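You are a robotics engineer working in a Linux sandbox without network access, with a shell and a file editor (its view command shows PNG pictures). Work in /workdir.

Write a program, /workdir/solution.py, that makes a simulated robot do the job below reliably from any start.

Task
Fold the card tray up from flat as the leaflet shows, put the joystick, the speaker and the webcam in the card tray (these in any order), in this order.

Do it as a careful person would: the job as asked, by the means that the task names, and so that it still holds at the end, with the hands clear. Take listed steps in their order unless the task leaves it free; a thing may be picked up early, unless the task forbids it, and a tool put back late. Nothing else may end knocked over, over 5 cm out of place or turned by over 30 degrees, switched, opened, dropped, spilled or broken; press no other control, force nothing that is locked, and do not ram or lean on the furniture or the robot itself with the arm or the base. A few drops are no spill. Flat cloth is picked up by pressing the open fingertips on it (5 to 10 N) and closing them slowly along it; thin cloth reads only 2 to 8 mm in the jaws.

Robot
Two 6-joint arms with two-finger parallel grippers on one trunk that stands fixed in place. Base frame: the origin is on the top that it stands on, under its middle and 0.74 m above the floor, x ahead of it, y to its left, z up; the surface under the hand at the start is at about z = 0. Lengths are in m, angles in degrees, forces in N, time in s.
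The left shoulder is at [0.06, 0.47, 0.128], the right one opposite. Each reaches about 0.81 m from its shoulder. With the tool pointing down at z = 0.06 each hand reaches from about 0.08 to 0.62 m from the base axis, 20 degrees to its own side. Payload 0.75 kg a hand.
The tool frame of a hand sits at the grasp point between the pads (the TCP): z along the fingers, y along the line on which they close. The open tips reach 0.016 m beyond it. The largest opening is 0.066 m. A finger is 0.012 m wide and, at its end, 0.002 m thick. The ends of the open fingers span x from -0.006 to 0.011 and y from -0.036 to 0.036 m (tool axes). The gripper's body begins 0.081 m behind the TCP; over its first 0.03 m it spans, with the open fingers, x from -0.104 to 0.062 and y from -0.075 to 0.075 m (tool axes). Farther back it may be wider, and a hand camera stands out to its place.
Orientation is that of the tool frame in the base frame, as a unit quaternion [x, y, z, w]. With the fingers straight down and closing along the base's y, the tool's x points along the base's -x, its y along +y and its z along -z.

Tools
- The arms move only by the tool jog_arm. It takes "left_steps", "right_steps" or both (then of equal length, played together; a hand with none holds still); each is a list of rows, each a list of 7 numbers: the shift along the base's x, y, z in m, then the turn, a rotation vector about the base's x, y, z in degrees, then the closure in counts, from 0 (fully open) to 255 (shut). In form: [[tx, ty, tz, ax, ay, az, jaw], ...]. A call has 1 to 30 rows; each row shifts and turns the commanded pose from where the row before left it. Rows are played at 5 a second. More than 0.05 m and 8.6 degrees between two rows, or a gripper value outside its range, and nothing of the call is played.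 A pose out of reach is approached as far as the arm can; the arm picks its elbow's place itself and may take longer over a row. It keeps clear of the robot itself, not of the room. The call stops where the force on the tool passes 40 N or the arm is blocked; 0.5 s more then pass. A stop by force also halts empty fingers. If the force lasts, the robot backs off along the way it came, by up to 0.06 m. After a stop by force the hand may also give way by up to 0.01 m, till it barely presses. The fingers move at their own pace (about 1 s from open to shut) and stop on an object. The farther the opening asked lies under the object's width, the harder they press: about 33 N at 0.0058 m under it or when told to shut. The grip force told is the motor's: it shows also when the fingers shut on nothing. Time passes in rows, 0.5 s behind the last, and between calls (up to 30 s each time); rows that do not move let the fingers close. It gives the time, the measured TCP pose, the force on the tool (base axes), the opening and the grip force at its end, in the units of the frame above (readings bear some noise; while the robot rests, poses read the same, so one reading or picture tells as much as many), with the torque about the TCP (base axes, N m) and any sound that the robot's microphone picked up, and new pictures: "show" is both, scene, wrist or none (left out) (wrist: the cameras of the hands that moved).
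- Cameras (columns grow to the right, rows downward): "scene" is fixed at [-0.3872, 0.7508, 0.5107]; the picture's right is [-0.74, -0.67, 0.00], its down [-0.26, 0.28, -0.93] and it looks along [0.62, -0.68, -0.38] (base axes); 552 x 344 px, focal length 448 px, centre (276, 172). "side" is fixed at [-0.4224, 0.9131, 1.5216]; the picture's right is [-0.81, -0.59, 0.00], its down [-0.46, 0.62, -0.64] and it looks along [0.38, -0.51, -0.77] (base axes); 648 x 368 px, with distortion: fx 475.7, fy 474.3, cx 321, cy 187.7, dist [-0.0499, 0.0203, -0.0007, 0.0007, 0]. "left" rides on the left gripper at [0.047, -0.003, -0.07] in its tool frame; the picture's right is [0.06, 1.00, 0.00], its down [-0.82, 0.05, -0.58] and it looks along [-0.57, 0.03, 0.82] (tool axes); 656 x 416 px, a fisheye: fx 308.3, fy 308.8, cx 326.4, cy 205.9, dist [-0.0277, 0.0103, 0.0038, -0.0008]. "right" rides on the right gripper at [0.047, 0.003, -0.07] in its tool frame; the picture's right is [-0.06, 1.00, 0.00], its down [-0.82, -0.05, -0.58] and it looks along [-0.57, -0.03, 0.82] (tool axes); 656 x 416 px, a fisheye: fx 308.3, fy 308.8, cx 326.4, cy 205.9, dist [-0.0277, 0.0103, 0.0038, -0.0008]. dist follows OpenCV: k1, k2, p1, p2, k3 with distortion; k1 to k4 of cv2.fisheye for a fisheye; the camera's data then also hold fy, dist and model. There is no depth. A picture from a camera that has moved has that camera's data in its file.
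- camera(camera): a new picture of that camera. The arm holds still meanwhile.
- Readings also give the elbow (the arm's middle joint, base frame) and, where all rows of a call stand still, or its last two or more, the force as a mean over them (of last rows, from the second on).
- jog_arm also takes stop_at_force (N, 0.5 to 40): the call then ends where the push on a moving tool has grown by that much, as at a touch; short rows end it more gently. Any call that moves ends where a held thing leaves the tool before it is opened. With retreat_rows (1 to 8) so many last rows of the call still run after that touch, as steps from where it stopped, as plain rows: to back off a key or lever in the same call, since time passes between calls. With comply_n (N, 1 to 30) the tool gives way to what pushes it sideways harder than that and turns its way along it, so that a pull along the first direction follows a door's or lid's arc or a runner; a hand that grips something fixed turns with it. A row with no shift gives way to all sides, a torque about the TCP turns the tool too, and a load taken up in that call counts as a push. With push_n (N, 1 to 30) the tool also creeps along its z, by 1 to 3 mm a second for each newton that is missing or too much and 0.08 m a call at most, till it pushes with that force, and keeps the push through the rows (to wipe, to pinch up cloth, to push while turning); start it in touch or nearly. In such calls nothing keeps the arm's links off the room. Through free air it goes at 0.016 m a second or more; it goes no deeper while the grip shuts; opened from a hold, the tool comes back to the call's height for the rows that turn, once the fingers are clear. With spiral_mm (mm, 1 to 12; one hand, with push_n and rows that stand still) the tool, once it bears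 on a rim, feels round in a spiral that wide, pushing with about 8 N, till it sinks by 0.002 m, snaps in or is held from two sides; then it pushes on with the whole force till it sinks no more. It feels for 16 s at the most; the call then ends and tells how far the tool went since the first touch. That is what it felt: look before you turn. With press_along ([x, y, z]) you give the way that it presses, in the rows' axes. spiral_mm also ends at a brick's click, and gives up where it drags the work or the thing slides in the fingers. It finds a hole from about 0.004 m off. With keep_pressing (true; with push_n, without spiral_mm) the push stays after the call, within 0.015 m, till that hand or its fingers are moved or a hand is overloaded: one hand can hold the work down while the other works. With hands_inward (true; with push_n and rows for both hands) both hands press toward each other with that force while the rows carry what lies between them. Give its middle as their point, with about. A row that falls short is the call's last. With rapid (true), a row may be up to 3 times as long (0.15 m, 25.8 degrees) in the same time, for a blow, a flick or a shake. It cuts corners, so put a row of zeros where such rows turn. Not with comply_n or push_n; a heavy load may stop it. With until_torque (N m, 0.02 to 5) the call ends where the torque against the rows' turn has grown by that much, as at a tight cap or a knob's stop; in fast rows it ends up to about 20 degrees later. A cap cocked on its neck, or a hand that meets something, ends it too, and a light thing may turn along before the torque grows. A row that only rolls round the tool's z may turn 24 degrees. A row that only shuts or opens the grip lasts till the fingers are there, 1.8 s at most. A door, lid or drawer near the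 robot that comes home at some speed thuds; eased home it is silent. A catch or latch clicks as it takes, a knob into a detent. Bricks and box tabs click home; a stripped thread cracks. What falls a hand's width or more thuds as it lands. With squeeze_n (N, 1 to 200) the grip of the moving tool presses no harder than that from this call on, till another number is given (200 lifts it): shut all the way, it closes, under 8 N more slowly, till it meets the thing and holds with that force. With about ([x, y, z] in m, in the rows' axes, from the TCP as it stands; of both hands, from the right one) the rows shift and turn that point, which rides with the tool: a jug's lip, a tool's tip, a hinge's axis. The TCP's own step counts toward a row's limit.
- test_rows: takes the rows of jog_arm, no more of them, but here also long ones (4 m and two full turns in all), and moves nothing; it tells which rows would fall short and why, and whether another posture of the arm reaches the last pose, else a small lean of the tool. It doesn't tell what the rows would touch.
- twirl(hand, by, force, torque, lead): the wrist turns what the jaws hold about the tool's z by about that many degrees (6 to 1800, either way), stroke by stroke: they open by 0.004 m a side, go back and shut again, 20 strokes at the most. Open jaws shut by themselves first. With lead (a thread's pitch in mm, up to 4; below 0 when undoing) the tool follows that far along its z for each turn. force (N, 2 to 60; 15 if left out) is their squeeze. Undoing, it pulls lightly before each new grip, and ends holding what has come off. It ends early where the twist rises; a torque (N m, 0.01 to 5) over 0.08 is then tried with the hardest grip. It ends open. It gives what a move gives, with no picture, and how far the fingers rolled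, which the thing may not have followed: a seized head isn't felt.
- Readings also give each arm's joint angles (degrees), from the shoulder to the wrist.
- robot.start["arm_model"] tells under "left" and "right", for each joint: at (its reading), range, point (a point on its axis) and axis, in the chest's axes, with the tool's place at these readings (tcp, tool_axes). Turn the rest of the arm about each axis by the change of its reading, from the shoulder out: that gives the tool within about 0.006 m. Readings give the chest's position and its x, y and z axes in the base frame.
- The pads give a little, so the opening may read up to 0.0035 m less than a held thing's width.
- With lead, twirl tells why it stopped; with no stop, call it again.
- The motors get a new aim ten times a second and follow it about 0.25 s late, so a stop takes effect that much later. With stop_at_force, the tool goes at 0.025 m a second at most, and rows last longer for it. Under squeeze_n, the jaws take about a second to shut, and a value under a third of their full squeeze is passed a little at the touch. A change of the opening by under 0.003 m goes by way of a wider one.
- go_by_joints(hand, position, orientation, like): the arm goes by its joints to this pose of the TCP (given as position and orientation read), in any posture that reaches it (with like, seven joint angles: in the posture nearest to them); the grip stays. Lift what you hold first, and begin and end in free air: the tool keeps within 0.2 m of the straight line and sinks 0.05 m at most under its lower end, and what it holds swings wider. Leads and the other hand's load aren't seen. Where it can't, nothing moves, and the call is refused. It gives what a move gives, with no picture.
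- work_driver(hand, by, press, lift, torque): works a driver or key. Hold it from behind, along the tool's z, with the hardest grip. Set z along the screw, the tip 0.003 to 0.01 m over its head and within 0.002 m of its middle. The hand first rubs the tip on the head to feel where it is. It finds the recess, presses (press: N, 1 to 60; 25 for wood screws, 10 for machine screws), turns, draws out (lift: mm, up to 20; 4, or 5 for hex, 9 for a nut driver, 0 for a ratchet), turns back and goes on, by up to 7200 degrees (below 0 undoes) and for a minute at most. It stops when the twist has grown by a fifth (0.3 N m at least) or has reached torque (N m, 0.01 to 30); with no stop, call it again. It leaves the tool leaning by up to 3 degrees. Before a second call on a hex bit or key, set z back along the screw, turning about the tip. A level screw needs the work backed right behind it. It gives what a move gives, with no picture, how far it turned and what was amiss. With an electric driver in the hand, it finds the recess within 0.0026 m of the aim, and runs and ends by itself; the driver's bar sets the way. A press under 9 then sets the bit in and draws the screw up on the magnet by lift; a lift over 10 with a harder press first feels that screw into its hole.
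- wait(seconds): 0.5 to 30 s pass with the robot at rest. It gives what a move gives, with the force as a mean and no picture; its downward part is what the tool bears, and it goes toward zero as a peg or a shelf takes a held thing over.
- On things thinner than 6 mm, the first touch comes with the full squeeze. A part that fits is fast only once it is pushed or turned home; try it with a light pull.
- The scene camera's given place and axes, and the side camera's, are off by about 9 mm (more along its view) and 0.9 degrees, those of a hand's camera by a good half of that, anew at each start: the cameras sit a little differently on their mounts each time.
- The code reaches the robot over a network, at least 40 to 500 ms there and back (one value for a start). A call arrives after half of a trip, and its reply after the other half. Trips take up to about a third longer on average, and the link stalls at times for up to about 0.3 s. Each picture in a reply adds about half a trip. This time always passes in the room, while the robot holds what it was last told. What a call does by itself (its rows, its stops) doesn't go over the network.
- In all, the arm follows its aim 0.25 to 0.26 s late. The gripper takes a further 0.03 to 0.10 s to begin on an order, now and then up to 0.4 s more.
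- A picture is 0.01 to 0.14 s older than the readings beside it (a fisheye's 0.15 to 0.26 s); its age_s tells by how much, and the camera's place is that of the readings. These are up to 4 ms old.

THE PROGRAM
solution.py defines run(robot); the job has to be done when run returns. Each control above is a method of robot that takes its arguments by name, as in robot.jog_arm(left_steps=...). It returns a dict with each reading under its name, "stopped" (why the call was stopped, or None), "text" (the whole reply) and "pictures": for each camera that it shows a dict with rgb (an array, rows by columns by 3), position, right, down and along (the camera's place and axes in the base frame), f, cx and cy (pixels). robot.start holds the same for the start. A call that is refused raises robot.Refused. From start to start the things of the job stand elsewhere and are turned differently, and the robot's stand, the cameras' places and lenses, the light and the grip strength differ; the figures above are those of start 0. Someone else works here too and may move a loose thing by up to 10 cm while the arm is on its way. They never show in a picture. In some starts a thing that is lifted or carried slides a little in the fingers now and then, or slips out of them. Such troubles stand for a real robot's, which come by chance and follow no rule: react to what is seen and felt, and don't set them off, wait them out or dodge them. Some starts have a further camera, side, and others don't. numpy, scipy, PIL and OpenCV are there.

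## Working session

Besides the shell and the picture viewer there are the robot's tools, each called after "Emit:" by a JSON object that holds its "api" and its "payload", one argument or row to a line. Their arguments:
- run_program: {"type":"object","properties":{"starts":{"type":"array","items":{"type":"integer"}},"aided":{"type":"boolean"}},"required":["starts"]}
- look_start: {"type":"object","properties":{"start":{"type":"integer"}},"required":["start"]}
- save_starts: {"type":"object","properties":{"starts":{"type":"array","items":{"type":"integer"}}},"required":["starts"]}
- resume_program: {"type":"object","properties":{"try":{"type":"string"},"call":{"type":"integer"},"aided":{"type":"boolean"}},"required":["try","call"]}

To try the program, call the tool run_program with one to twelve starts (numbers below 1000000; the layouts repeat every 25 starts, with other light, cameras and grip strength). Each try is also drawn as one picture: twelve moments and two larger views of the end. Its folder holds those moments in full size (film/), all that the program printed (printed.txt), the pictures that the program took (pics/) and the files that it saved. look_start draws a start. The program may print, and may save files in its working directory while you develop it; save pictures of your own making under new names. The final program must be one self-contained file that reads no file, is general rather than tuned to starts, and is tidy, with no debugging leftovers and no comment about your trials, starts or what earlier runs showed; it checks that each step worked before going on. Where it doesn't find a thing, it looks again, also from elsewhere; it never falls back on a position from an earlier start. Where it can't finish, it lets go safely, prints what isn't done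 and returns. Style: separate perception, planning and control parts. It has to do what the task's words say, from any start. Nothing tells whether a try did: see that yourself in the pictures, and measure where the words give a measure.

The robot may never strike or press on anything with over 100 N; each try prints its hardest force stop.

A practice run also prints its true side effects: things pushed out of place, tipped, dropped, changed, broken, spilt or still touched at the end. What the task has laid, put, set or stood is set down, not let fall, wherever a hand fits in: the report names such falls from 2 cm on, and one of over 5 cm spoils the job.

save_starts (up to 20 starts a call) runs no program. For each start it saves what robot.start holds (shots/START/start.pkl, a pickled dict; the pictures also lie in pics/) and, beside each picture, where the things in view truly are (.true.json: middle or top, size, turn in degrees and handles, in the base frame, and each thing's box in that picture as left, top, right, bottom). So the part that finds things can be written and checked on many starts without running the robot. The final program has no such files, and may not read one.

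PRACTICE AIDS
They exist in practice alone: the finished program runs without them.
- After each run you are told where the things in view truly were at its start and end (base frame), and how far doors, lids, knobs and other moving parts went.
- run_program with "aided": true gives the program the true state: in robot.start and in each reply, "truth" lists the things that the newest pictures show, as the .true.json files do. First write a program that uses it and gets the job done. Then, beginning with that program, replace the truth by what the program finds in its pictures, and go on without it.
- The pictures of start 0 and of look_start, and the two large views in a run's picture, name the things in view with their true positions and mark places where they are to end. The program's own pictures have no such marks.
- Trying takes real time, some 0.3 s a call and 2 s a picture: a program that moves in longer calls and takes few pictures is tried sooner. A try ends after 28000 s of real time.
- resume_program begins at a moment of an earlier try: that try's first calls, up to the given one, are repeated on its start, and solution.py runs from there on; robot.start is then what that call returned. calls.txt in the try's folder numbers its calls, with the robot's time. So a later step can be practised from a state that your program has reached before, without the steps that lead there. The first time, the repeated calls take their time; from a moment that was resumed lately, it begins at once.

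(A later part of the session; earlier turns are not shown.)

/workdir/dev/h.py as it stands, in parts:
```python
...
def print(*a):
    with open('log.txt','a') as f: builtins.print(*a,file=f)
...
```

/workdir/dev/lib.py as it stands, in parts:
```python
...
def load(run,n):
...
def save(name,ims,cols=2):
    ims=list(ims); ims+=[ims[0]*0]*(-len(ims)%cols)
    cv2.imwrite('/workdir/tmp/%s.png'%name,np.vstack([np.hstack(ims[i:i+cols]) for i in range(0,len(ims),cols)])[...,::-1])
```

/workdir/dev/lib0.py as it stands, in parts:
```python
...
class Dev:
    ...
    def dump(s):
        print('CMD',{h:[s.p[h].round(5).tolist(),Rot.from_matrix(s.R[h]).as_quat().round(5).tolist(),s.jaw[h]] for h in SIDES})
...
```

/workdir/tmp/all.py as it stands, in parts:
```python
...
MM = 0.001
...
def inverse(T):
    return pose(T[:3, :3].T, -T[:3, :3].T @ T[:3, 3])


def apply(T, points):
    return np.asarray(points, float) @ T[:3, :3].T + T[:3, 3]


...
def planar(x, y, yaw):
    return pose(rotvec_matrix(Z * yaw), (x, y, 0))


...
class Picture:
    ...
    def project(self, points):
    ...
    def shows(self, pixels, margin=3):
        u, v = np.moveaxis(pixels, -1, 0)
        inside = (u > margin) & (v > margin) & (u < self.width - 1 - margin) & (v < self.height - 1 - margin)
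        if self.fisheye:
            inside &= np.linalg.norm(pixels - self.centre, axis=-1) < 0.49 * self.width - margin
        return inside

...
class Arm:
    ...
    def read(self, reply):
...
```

View /workdir/tmp/p1.png

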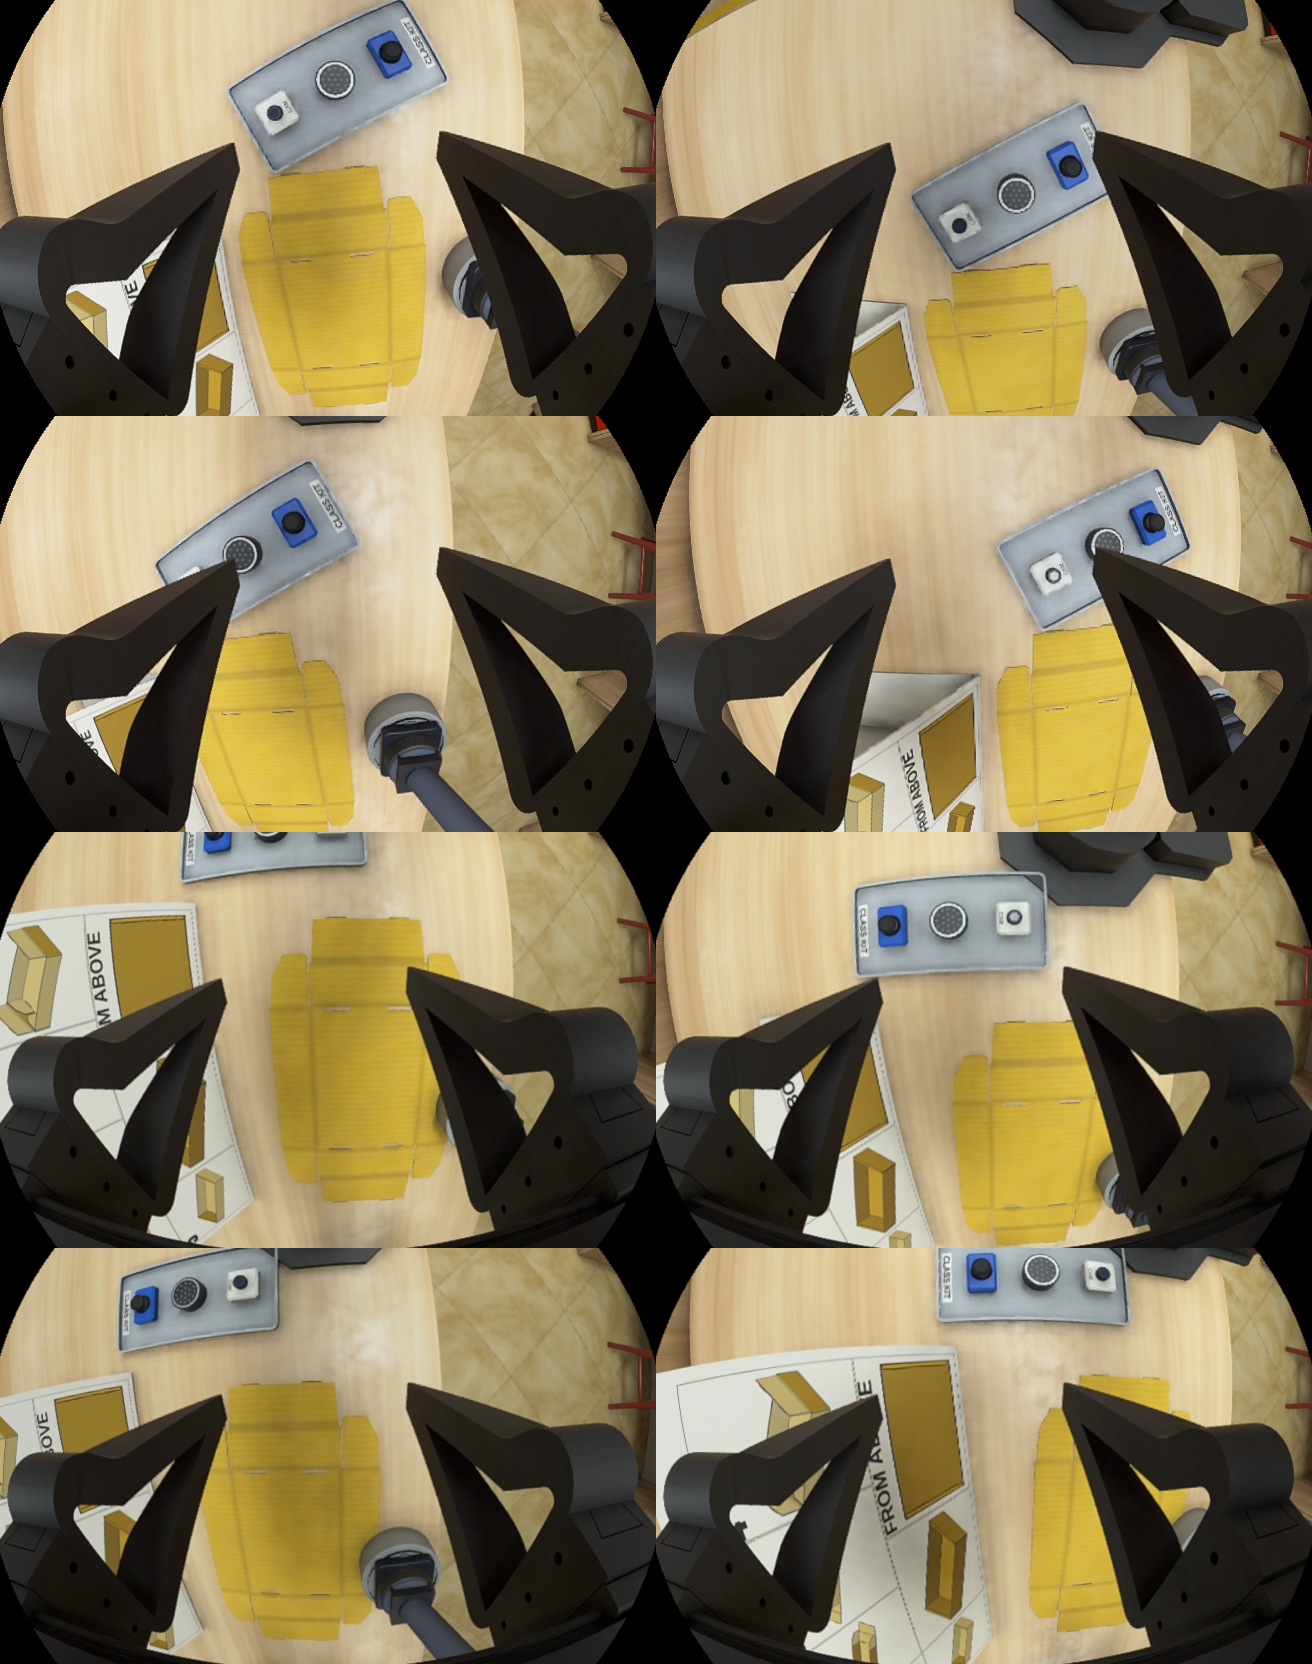

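```bash
cd /workdir && python3 - <<'E'
import json,glob,numpy as np
for s in range(25):
    T={}
    for f in glob.glob('shots/%d/pics/*.true.json'%s):
        for t in json.load(open(f))['things']: T[t['name']]=t
    if s==0:
        for n,t in T.items():
            if not n.startswith('card tray'): print(n,{k:v for k,v in t.items() if k not in('name','box')})
    print(s,' '.join('%s(%.0f %.0f y%.0f %s)'%(n[:2],*np.array(T[n]['centre'][:2])*1e3,T[n]['yaw'],(np.array(T[n]['size'])*1e3).round().astype(int)) for n in('joystick','speaker','webcam') if n in T),[n for n in T if not n.startswith('card tray') and n not in('joystick','speaker','webcam','folding leaflet')])
E
grep ' P ' runs/039_start12/moves.txt | cut -c1-200 | head -50
cat > tmp/p1.py <<'E'
exec(open('/workdir/dev/lib.py').read())
ims=[]
for r,ns in [('039_start12',(79,80,81,82,83,84))]:
    for n in ns: ims.append(load(r,n).raw)
save('p1',ims,2)
E
python3 tmp/p1.py
```

```text
joystick {'centre': [0.126, -0.238, 0.02], 'size': [0.046, 0.032, 0.032], 'yaw': -110.0, 'tilt': 0, 'foot_top_z': [0.004, 0.036]}
speaker {'centre': [0.186, -0.26, 0.014], 'size': [0.04, 0.04, 0.02], 'yaw': -110.0, 'tilt': 0, 'foot_top_z': [0.004, 0.024]}
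webcam {'centre': [0.25, -0.283, 0.018], 'size': [0.036, 0.036, 0.027], 'yaw': -110.0, 'tilt': 0, 'foot_top_z': [0.004, 0.031]}
purple plug {'centre': [0.536, 0.559, 0.007], 'size': [0.013, 0.013, 0.05], 'yaw': 90.0, 'tilt': 90, 'foot_top_z': [0.0, 0.013]}
yellow plug {'centre': [0.538, 0.675, 0.007], 'size': [0.013, 0.013, 0.046], 'yaw': 90.0, 'tilt': 90, 'foot_top_z': [0.0, 0.013]}
kit parts tray {'centre': [0.182, -0.258, 0.006], 'size': [0.11, 0.22, 0.011], 'yaw': -110.0, 'tilt': 0, 'foot_top_z': [0.0, 0.011]}
purple lead {'centre': [0.648, 0.53, 0.003], 'corners': [[0.713, 0.557, 0.002], [0.559, 0.559, 0.007], [0.559, 0.501, 0.007], [0.715, 0.508, 0.002]], 'top_z': 0.007}
white plug {'centre': [0.536, 0.791, 0.007], 'size': [0.013, 0.013, 0.05], 'yaw': 90.0, 'tilt': 90, 'foot_top_z': [0.0, 0.013]}
yellow lead {'centre': [0.648, 0.646, 0.003], 'corners': [[0.713, 0.673, 0.002], [0.559, 0.675, 0.007], [0.559, 0.617, 0.007], [0.715, 0.624, 0.002]], 'top_z': 0.007}
wiring chart {'centre': [0.286, 0.82, 0.133], 'size': [0.42, 0.193, 0.265], 'yaw': 90.0, 'tilt': 0, 'foot_top_z': [0.0, 0.265]}
folding leaflet {'centre': [0.412, 0.075, 0.133], 'size': [0.42, 0.193, 0.265], 'yaw': -95.0, 'tilt': 0, 'foot_top_z': [0.0, 0.265]}
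0 jo(126 -238 y-110 [46 32 32]) sp(186 -260 y-110 [40 40 20]) we(250 -283 y-110 [36 36 27]) ['purple plug', 'yellow plug', 'kit parts tray', 'purple lead', 'white plug', 'yellow lead', 'wiring chart']
1 jo(313 -294 y64 [46 32 32]) sp(255 -266 y64 [40 40 20]) we(194 -236 y64 [36 36 27]) ['purple plug', 'yellow plug', 'kit parts tray', 'purple lead', 'white plug', 'yellow lead', 'wiring chart']
2 jo(78 -275 y-105 [46 32 32]) sp(140 -291 y-105 [40 40 20]) we(206 -309 y-105 [36 36 27]) ['purple plug', 'yellow plug', 'white plug', 'purple lead', 'wiring chart', 'yellow lead', 'kit parts tray', 'white lead']
3 jo(32 -176 y-177 [46 32 32]) sp(35 -240 y-177 [40 40 20]) we(38 -308 y-177 [36 36 27]) ['purple plug', 'purple lead', 'yellow lead', 'wiring chart', 'white plug']
4 jo(223 -283 y0 [46 32 32]) sp(223 -219 y0 [40 40 20]) we(223 -151 y0 [36 36 27]) ['kit parts tray']
5 jo(184 -221 y136 [46 32 32]) sp(139 -267 y136 [40 40 20]) we(92 -316 y136 [36 36 27]) []
6 jo(131 -198 y-171 [46 32 32]) sp(140 -261 y-171 [40 40 20]) we(151 -328 y-171 [36 36 27]) ['purple plug', 'yellow plug', 'purple lead', 'yellow lead', 'wiring chart', 'white plug']
7 jo(112 -312 y-34 [46 32 32]) sp(147 -259 y-34 [40 40 20]) we(185 -202 y-34 [36 36 27]) []
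8 jo(219 -289 y17 [46 32 32]) sp(200 -228 y17 [40 40 20]) we(180 -163 y17 [36 36 27]) ['kit parts tray']
9 jo(194 -291 y31 [46 32 32]) sp(161 -236 y31 [40 40 20]) we(126 -178 y31 [36 36 27]) ['kit parts tray']
10 jo(42 -250 y-110 [46 32 32]) sp(102 -273 y-110 [40 40 20]) we(166 -296 y-110 [36 36 27]) ['purple plug', 'yellow plug', 'kit parts tray', 'purple lead', 'white plug', 'wiring chart', 'yellow lead']
11 jo(40 -258 y-54 [46 32 32]) sp(92 -220 y-54 [40 40 20]) we(147 -180 y-54 [36 36 27]) []
12 jo(115 -256 y-65 [46 32 32]) sp(173 -229 y-65 [40 40 20]) we(234 -200 y-65 [36 36 27]) ['purple plug', 'purple lead', 'kit parts tray', 'white plug', 'yellow lead', 'wiring chart']
13 jo(205 -248 y-83 [46 32 32]) sp(269 -239 y-83 [40 40 20]) we(336 -231 y-83 [36 36 27]) ['kit parts tray']
14 jo(40 -278 y-100 [46 32 32]) sp(103 -289 y-100 [40 40 20]) we(170 -302 y-100 [36 36 27]) []
15 jo(287 -361 y87 [46 32 32]) sp(223 -357 y87 [40 40 20]) we(155 -353 y87 [36 36 27]) ['purple plug', 'yellow plug', 'kit parts tray', 'wiring chart', 'white plug', 'purple lead', 'yellow lead']
16 jo(66 -197 y-131 [46 32 32]) sp(114 -239 y-131 [40 40 20]) we(165 -284 y-131 [36 36 27]) ['kit parts tray']
17 jo(289 -291 y76 [46 32 32]) sp(227 -275 y76 [40 40 20]) we(161 -259 y76 [36 36 27]) ['kit parts tray']
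18 jo(136 -319 y2 [46 32 32]) sp(134 -255 y2 [40 40 20]) we(132 -187 y2 [36 36 27]) ['purple plug', 'yellow plug', 'purple lead', 'kit parts tray', 'white plug', 'yellow lead', 'wiring chart']
19 jo(251 -318 y61 [46 32 32]) sp(195 -287 y61 [40 40 20]) we(135 -255 y61 [36 36 27]) ['purple plug', 'kit parts tray', 'yellow plug', 'purple lead', 'white plug', 'yellow lead', 'wiring chart']
20 jo(78 -258 y-57 [46 32 32]) sp(131 -222 y-57 [40 40 20]) we(188 -185 y-57 [36 36 27]) []
21 jo(29 -226 y-109 [46 32 32]) sp(90 -247 y-109 [40 40 20]) we(154 -270 y-109 [36 36 27]) ['purple plug', 'yellow plug', 'purple lead', 'yellow lead', 'wiring chart', 'kit parts tray']
22 jo(215 -236 y-115 [46 32 32]) sp(273 -263 y-115 [40 40 20]) we(335 -291 y-115 [36 36 27]) ['purple plug', 'purple lead', 'kit parts tray', 'yellow lead', 'wiring chart']
23 jo(285 -293 y121 [46 32 32]) sp(230 -326 y121 [40 40 20]) we(172 -361 y121 [36 36 27]) ['kit parts tray', 'purple plug', 'yellow plug', 'wiring chart', 'white plug', 'purple lead', 'yellow lead']
24 jo(274 -229 y109 [46 32 32]) sp(213 -249 y109 [40 40 20]) we(149 -271 y109 [36 36 27]) ['kit parts tray']
9 30 P 2 v10 [ 180. -179.  236.] e [ 0. -0. -1.] F [-3. -8. -4.] w66.0 g0 jo(115 -256 20 y-65 t0) sp(173 -229 14 y-65 t0) we(234 -200 18 y-65 t0)
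10 32 P 2 v11 [ 200. -298.  237.] e [0. 1. 1.] F [2. 7. 5.] w66.0 g0 jo(115 -256 20 y-65 t0) sp(173 -229 14 y-65 t0) we(234 -200 18 y-65 t0)
11 35 P 2 v12 [  80. -230.  236.] e [-0. -1. -1.] F [ 1. -7. -5.] w66.0 g0 jo(115 -256 20 y-65 t0) sp(173 -229 14 y-65 t0) we(234 -200 18 y-65 t0)
12 38 P 2 v13 [ 300. -232.  237.] e [ 0. -4.  1.] F [-7. -6. -5.] w66.0 g0 jo(115 -256 20 y-65 t0) sp(173 -229 14 y-65 t0) we(234 -200 18 y-65 t0)
182 569 P 2 v70 [ 167. -146.  152.] e [-2.  2.  2.] F [-2. -8. -4.] w65.9 g0 jo(116 -257 20 y-65 t0) sp(174 -230 14 y-65 t0) we(235 -201 18 y-65 t0)
183 571 P 2 v71 [ 177. -179.  237.] e [-3. -1.  0.] F [-3. -8. -5.] w65.9 g0 jo(116 -257 20 y-65 t0) sp(174 -230 14 y-65 t0) we(235 -201 18 y-65 t0)
184 575 P 2 v72 [ 248. -194.  105.] e [-0.  1. -0.] F [0. 0. 2.] w65.9 g0 jo(116 -257 20 y-65 t0) sp(174 -230 14 y-65 t0) we(235 -201 18 y-65 t0)
185 577 P 2 v73 [ 234. -200.   47.] e [-1.  1.  1.] F [1. 1. 3.] w58.0 g0 jo(116 -257 20 y-65 t0) sp(174 -230 14 y-65 t0) we(235 -201 18 y-65 t0)
187 580 P 1 v73 [ 234. -202.    7.] e [-1. -1.  0.] F [2. 1. 3.] w58.0 g0 jo(116 -257 20 y-65 t0) sp(174 -230 14 y-65 t0) we(235 -201 18 y-65 t0)
188 583 P 1 v73 [ 234. -202.    6.] e [-1. -1. -1.] F [2. 0. 5.] w35.0 g16 jo(116 -257 20 y-65 t0) sp(174 -230 14 y-65 t0) we(235 -199 17 y-65 t0)
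198 602 P 2 v75 [ 169. -146.  150.] e [-1.  2.  0.] F [-2. -6. -3.] w65.8 g0 jo(116 -257 20 y-65 t0) sp(174 -230 14 y-65 t0) we(170 56 16 y-5 t0)
199 604 P 2 v76 [ 179. -181.  237.] e [-1. -2.  0.] F [-2. -8. -5.] w65.8 g0 jo(116 -257 20 y-65 t0) sp(174 -230 14 y-65 t0) we(170 56 16 y-5 t0)
200 607 P 2 v77 [ 180. -215.  104.] e [ 1.  1. -1.] F [-0.  1.  3.] w65.8 g0 jo(116 -257 20 y-65 t0) sp(174 -230 14 y-65 t0) we(170 56 16 y-5 t0)
201 609 P 2 v78 [ 173. -230.   47.] e [-1.  0.  1.] F [0. 1. 4.] w62.1 g0 jo(116 -257 20 y-65 t0) sp(174 -230 14 y-65 t0) we(170 56 16 y-5 t0)
204 613 P 1 v78 [ 175. -231.    8.] e [ 0. -1.  1.] F [-0.  1.  3.] w62.1 g0 jo(116 -257 20 y-65 t0) sp(174 -230 14 y-65 t0) we(170 56 16 y-5 t0)
205 616 P 1 v78 [ 174. -232.    6.] e [-0. -2. -1.] F [1. 1. 2.] w39.2 g16 jo(116 -257 20 y-65 t0) sp(171 -229 14 y-65 t0) we(170 56 16 y-5 t0)
206 620 P 2 v78 [173. -34.  63.] e [ 4. -4.  3.] F [ -2. -10.  -2.] w39.2 g16 jo(116 -257 20 y-65 t0) sp(169 -31 72 y-46 t0) we(170 56 16 y-5 t0)
207 623 P 2 v78 [171. -31.   3.] e [ 1. -1.  0.] F [ 1. -1.  5.] w39.2 g16 jo(116 -257 20 y-65 t0) sp(166 -28 12 y-45 t0) we(170 56 15 y-5 t0)
208 624 P 1 v78 [171. -31.   3.] e [ 2. -1.  0.] F [2. 2. 6.] w52.5 g0 jo(116 -257 20 y-65 t0) sp(165 -28 12 y-45 t0) we(169 55 16 y-5 t0)
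209 626 P 1 v78 [171. -31.  72.] e [ 2. -1.  2.] F [-0. -1. -4.] w52.9 g0 jo(116 -257 20 y-65 t0) sp(165 -28 12 y-46 t0) we(169 55 16 y-5 t0)
210 629 P 2 v78 [ 171. -150.  149.] e [ 2. -1. -1.] F [2. 8. 0.] w65.7 g0 jo(116 -257 20 y-65 t0) sp(165 -28 12 y-46 t0) we(169 55 16 y-5 t0)
211 631 P 2 v79 [ 180. -180.  236.] e [ 0. -2. -0.] F [-2. -9. -5.] w65.7 g0 jo(116 -257 20 y-65 t0) sp(165 -28 12 y-46 t0) we(169 55 16 y-5 t0)
212 634 P 2 v80 [ 109. -243.  105.] e [-1.  0. -0.] F [1. 8. 1.] w65.7 g0 jo(116 -257 20 y-65 t0) sp(165 -28 12 y-46 t0) we(169 55 16 y-5 t0)
213 636 P 2 v81 [ 115. -257.   46.] e [-2. -0.  0.] F [-1.  0.  3.] w53.7 g0 jo(116 -257 20 y-65 t0) sp(165 -28 12 y-46 t0) we(169 55 16 y-5 t0)
215 639 P 1 v81 [ 118. -257.    8.] e [ 2. -0.  1.] F [-1.  2.  3.] w53.7 g0 jo(116 -257 20 y-65 t0) sp(165 -28 12 y-46 t0) we(169 55 16 y-5 t0)
216 642 P 1 v81 [ 118. -258.    7.] e [ 2. -1.  0.] F [-0.  1.  7.] w31.2 g16 jo(114 -258 20 y-65 t0) sp(165 -28 12 y-46 t0) we(169 55 16 y-5 t0)
217 646 P 2 v81 [196.  11.  59.] e [ 4. -2. -1.] F [ -3. -11.  -1.] w31.2 g16 jo(191 13 74 y-90 t0) sp(165 -28 12 y-46 t0) we(169 55 16 y-5 t0)
218 649 P 2 v81 [197.  15.  13.] e [ 5.  1. 11.] F [ 0.  2. 10.] w31.3 g16 jo(193 13 28 y-90 t19) sp(165 -28 12 y-46 t0) we(169 56 15 y-5 t1)
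219 651 P 1 v81 [196.  12.   5.] e [ 4. -1.  3.] F [-1.  0.  2.] w45.1 g0 jo(196 11 26 y-89 t24) sp(168 -28 12 y-45 t0) we(173 56 16 y-4 t0)
220 652 P 1 v81 [196.  11.  70.] e [ 4. -2.  0.] F [-1. -1. -5.] w45.0 g0 jo(196 11 26 y-89 t24) sp(168 -28 12 y-45 t0) we(173 56 16 y-4 t0)
221 655 P 2 v81 [ 169. -147.  150.] e [1. 2. 1.] F [1. 9. 1.] w65.9 g0 jo(196 11 26 y-89 t24) sp(168 -28 12 y-45 t0) we(173 56 16 y-4 t0)
```

View /workdir/tmp/p1.png

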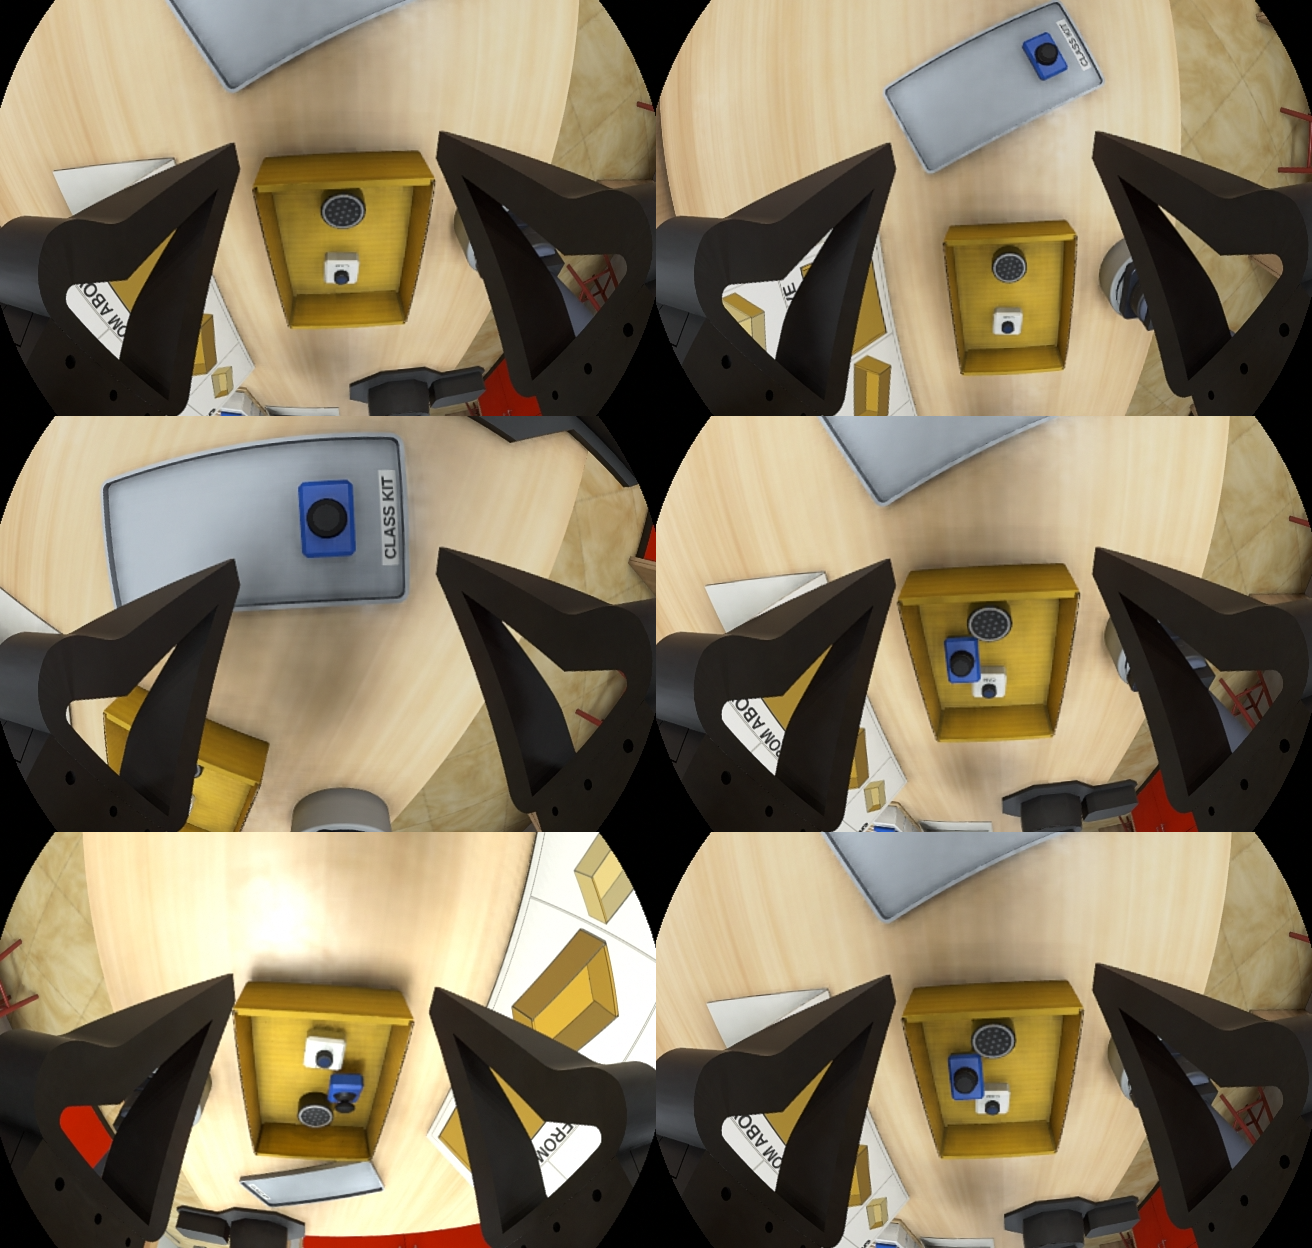

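```bash
cd /workdir && cat > tmp/p2.py <<'E'
exec(open('/workdir/dev/lib.py').read())
def top(v,c,z,half=45,res=0.5):
    t=np.arange(-half,half,res)*MM
    P=np.stack(np.broadcast_arrays(c[0]-t[:,None],c[1]-t[None,:],z),-1)
    px=v.picture.project(apply(inverse(v.camera),P)); return cv2.remap(v.picture.rgb,np.float32(px[...,0]),np.float32(px[...,1]),cv2.INTER_LINEAR),px
import random
random.seed(1)
items=[]
for d in sorted(glob.glob('/workdir/runs/03[3-9]*')):
    run=d.split('/')[-1]; fs=sorted(glob.glob(d+'/v*.pkl'))
    for f in fs[10:]:
        n=int(f[-7:-4]); D=pickle.load(open(f,'rb'))
        if D['hand']!='right' or not D['truth'] : continue
        for name in('joystick','speaker','webcam'):
            if name in D['fresh']:
                c=np.array(D['truth'][name]['centre']); cam=D['camera'][:3,3]; off=np.degrees(np.arctan2(np.linalg.norm((cam-c)[:2]),cam[2]-c[2]))
                if off<32: items.append((run,n,name,off,cam[2]))
pickle.dump(items,open('/workdir/tmp/items.pkl','wb'))
print(len(items),len({i[0] for i in items}),sorted({int(i[0].split('start')[1]) for i in items}))
ims=[]
for name in('joystick','speaker','webcam'):
    its=[i for i in items if i[2]==name]; random.shuffle(its); seen=Counter()
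    its.sort(key=lambda i:-int(i[0][:3])//38)
    k=0
    for run,n,_,off,z in its:
        s=run.split('start')[1]
        if seen[s]>=2 or k>=14: continue
        v=load(run,n); t=v.truth[name]; im,px=top(v,t['centre'],t['foot_top_z'][0]+0.018)
        if not v.picture.shows(px).all(): continue
        seen[s]+=1;k+=1
        im=np.uint8(np.clip(im,0,255)); cv2.putText(im,'%s %d %.0f %.0f'%(s,n,off,z*1e3),(2,12),0,0.4,(255,0,0)); cv2.drawMarker(im,(90,90),(0,255,0),0,6); ims.append(im)
    ims+=[ims[0]*0]*(14-k)
save('p1',ims,7)
E
python3 tmp/p2.py
```

```text
731 24 [0, 1, 7, 11, 12, 15, 17, 22]
```

View /workdir/tmp/p1.png

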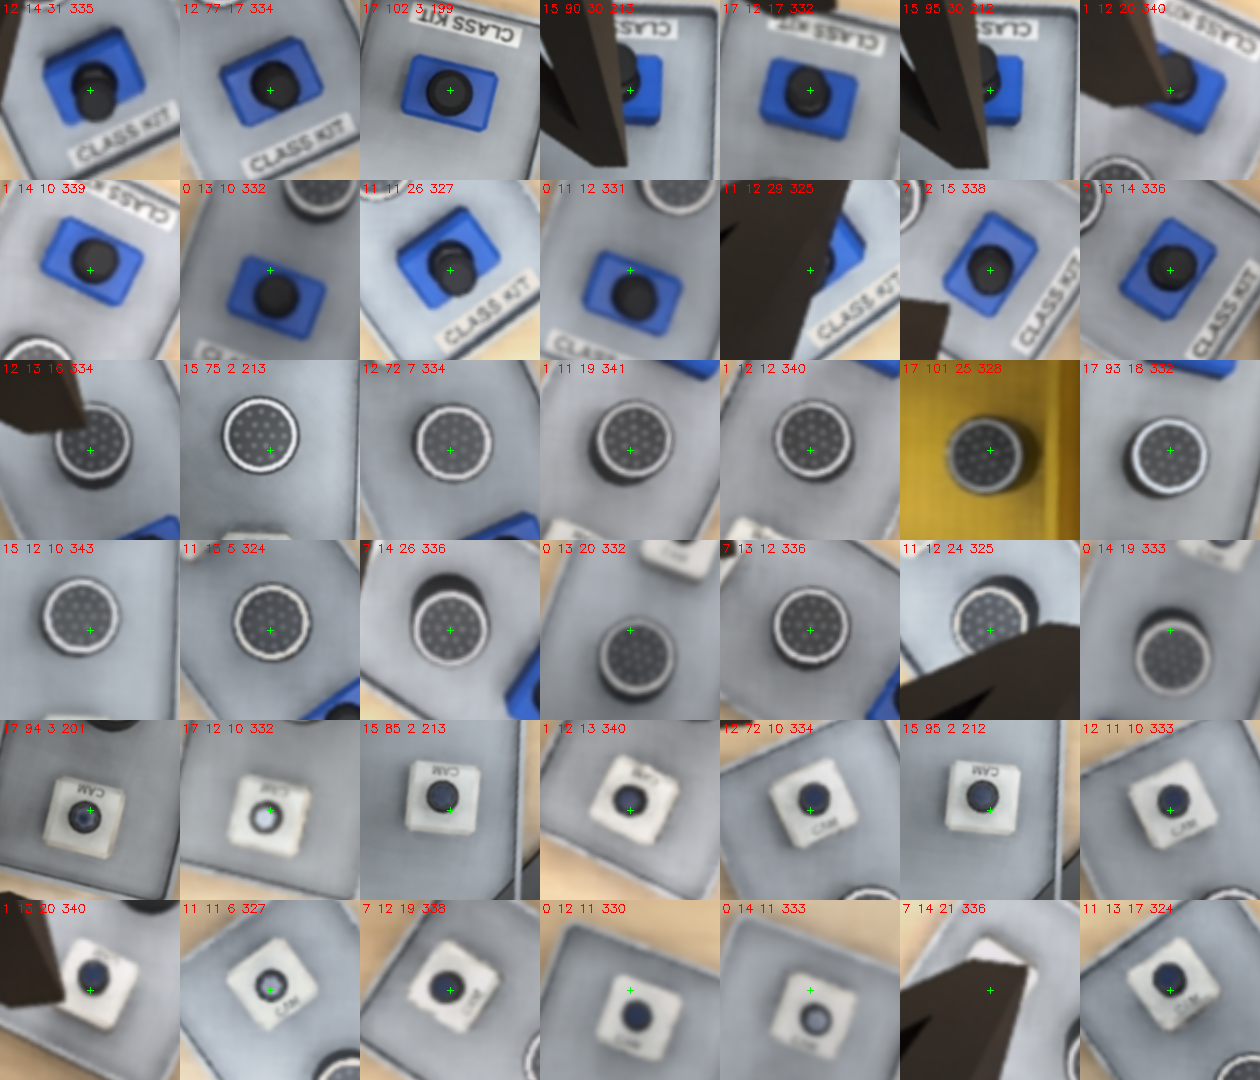

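```bash
cd /workdir && cat dev/z1.py; cut -c1-220 runs/040_start15/log.txt | head -50; cat tmp/reach.py | head -40; python3 -c "import cv2;print(cv2.__version__)"; nproc
```

```text
@guarded
def run(robot):
    rig=Rig(robot); a=rig.arms['right']
    rig.move({'right':[Step(pose(hand_axes('right'),(0.2,-0.27,0.15)))]})
    first=True
    for tilt in (0,-15,15):
      for (x,y) in((155,-353),(183,-367),(92,-316),(38,-308),(172,-361),(223,-357),(32,-176),(140,-400)):
        o='%d (%d %d)'%(tilt,x,y)
        for yaw in (-90,-45,0,45,90,135):
            T=tool_at(np.array([x,y,6])*MM,hand_axes('right',tilt,yaw=-yaw)); rows=[]; c=a.command
            for h in(.1,.05,0):
                g=moved(T,np.r_[0,0,h,0,0,0]); w=pose_error(g,c); c=g; rows.append(np.r_[w[:3],np.degrees(w[3:])].tolist()+[0])
            r=robot.test_rows(right_steps=rows); t=r['text']
            if first or ('short' in t and first is False and yaw==0 and x==155 and tilt==0): print(list(r.keys()),t[:700]); first=False
            m=re.findall(r'short by ([\d.]+)',t)
            o+=' %4d:%s'%(yaw,('%2.0f%s'%(max(map(float,m))*1e3,'b' if 'body' in t else 'p')) if m else ' ok')
        print(o)
['stopped', 'text', 'right hand would fall short', 'truth', 'pictures'] right hand would fall short: row 2, 3 (row 2: the arm would meet the robot's body; short by 0.011 m and 0.0 degrees; no clear posture reaches the la
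['stopped', 'text', 'right hand would fall short', 'truth', 'pictures'] right hand would fall short: row 3 (row 3: the arm would meet the robot's body; short by 0.018 m and 0.0 degrees; no clear posture reaches the last 
0 (155 -353)  -90:11b  -45: ok    0:18b   45:24b   90:14b  135: ok
0 (183 -367)  -90:21b  -45: ok    0:34b   45: 4b   90:35b  135: 6p
0 (92 -316)  -90:36b  -45:11b    0: ok   45:37b   90:41b  135:14b
0 (38 -308)  -90:40b  -45:22b    0: ok   45:19b   90:40b  135:30b
0 (172 -361)  -90:42b  -45: ok    0:28b   45:13b   90:48b  135: 3p
0 (223 -357)  -90: ok  -45: ok    0: ok   45: ok   90: ok  135:10p
0 (32 -176)  -90: ok  -45: ok    0: ok   45: ok   90: ok  135: ok
0 (140 -400)  -90:27b  -45:26b    0:30b   45:30b   90:27b  135: 7p
-15 (155 -353)  -90:51b  -45: ok    0: ok   45:21b   90:17b  135:21b
-15 (183 -367)  -90: ok  -45: ok    0: ok   45: 5b   90:51b  135: 6p
-15 (92 -316)  -90:21b  -45: ok    0: ok   45:17b   90:51b  135:37b
-15 (38 -308)  -90:38b  -45: ok    0: ok   45: ok   90:38b  135:49b
-15 (172 -361)  -90:10b  -45: ok    0: ok   45:11b   90: 9b  135:30p
-15 (223 -357)  -90: ok  -45: ok    0: ok   45: ok   90: ok  135:10p
-15 (32 -176)  -90: ok  -45: ok    0: ok   45: ok   90: ok  135: ok
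-15 (140 -400)  -90:27b  -45:26b    0:30b   45:34b   90:49b  135: 6p
15 (155 -353)  -90:16b  -45:22b    0:44b   45:25b   90: 6b  135: ok
15 (183 -367)  -90:45b  -45: 4b    0:51b   45:52b   90: ok  135: 6p
15 (92 -316)  -90:48b  -45:31b    0:10b   45:47b   90:25b  135: ok
15 (38 -308)  -90:38b  -45:44b    0:10b   45:39b   90:38b  135: ok
15 (172 -361)  -90: 5b  -45: 4b    0:51b   45:14b   90:26b  135: 4p
15 (223 -357)  -90: ok  -45: ok    0: ok   45: ok   90: ok  135: 9p
15 (32 -176)  -90: ok  -45: ok    0: ok   45: ok   90: ok  135: ok
15 (140 -400)  -90:44b  -45:27b    0:31b   45:37b   90:26b  135: 7p
exec(open('/workdir/dev/lib.py').read())
sh=np.array([.06,-.47,.128])
def chk(T):
    w=apply(T,-Z*.2)-sh; b=apply(T,HAND_BODY)
    try: q=np.degrees(solve_joints(sh,T,np.radians([60,0,90,0,90,0]))).round()
    except Failure: q='FAIL'
    return 'reach %.3f r %.3f waist %.3f trunk %.3f'%(np.linalg.norm(w),np.linalg.norm(w[:2]),np.linalg.norm((b-sh)[:,:2],axis=1).min(),np.linalg.norm(b[:,:2],axis=1).min()),q
for T in search_poses(): print(*chk(T))
import glob
for s in range(25):
    T={}
    for f in glob.glob('/workdir/shots/%d/pics/*.true.json'%s):
        d=json.load(open(f))
        for t in (d if isinstance(d,list) else d.get('things',d)): T[t['name']]=t
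    ps=[Part(np.array(t['centre'][:2]),.004,np.radians(t['yaw']),tuple(t['size'][:2]),n=='speaker') for n in('joystick','speaker','webcam') for t in [T.get(n)] if t]
    o=[]
    for p in ps:
        yaw,op=choose_grip(p,[x for x in ps if x is not p]); a,q=chk(upright(p.centre,6,yaw).pose); b,q2=chk(over_part(p.centre,yaw).pose)
        o.append('(%3.0f %4.0f) %4.0f %s|%s'%(*p.centre*1e3,np.degrees(yaw),a[6:11]+a[13:19]+a[25:31]+a[37:], b[6:11]+(' FAIL' if isinstance(q2,str) else ' %3d'%q2[4])))
    print(s,*o,sep='  ')
4.12.0
2
```

```bash
cd /workdir && cat > tmp/p3.py <<'E'
exec(open('/workdir/dev/lib.py').read())
# mean look of each part from near views
def top(v,c,z,yaw,half=32,res=0.25):
    t=np.arange(-half,half,res)*MM
    P=np.stack(np.broadcast_arrays(t[None,:],t[:,None],z),-1); P=apply(planar(c[0],c[1],yaw),P)
    px=v.picture.project(apply(inverse(v.camera),P)); return cv2.remap(v.picture.rgb,np.float32(px[...,0]),np.float32(px[...,1]),cv2.INTER_CUBIC)
items=pickle.load(open('/workdir/tmp/items.pkl','rb'))
ims=[]
for name in('joystick','speaker','webcam'):
    its=[i for i in items if i[2]==name and i[4]<0.22 and i[3]<8]; print(its)
    for run,n,*_ in (its*4)[:4]:
        v=load(run,n); t=v.truth[name]; im=top(v,t['centre'],0.022,np.radians(t['yaw']),40); im=np.uint8(np.clip(im,0,255))
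        for k in range(0,320,40): cv2.line(im,(k,0),(k,6),(255,0,0)); cv2.line(im,(0,k),(6,k),(255,0,0))
        ims.append(im)
save('p1',ims,4)
E
python3 tmp/p3.py
```

```text
[('039_start12', 81, 'joystick', np.float64(1.1148685612759752), np.float64(0.20191584113657246)), ('039_start17', 102, 'joystick', np.float64(2.5473889380200583), np.float64(0.19922186625589555))]
[('039_start12', 78, 'speaker', np.float64(1.2226447149938395), np.float64(0.2015059107636249)), ('039_start15', 75, 'speaker', np.float64(2.003780486599844), np.float64(0.21318800632763185)), ('039_start17', 99, 'speaker', np.float64(3.8523318464369893), np.float64(0.19694876253571636))]
[('039_start12', 73, 'webcam', np.float64(1.1193778918836388), np.float64(0.20210765144670592)), ('039_start15', 80, 'webcam', np.float64(2.076080606226554), np.float64(0.21205578913987239)), ('039_start15', 85, 'webcam', np.float64(2.318661937571623), np.float64(0.2127606976029776)), ('039_start15', 90, 'webcam', np.float64(2.1946567490282503), np.float64(0.21295420906128487)), ('039_start15', 95, 'webcam', np.float64(2.177674590604987), np.float64(0.21176135755247832)), ('039_start15', 100, 'webcam', np.float64(2.0242529596016734), np.float64(0.2117517735500219)), ('039_start17', 94, 'webcam', np.float64(3.0257954692526123), np.float64(0.2005329121855869))]
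```

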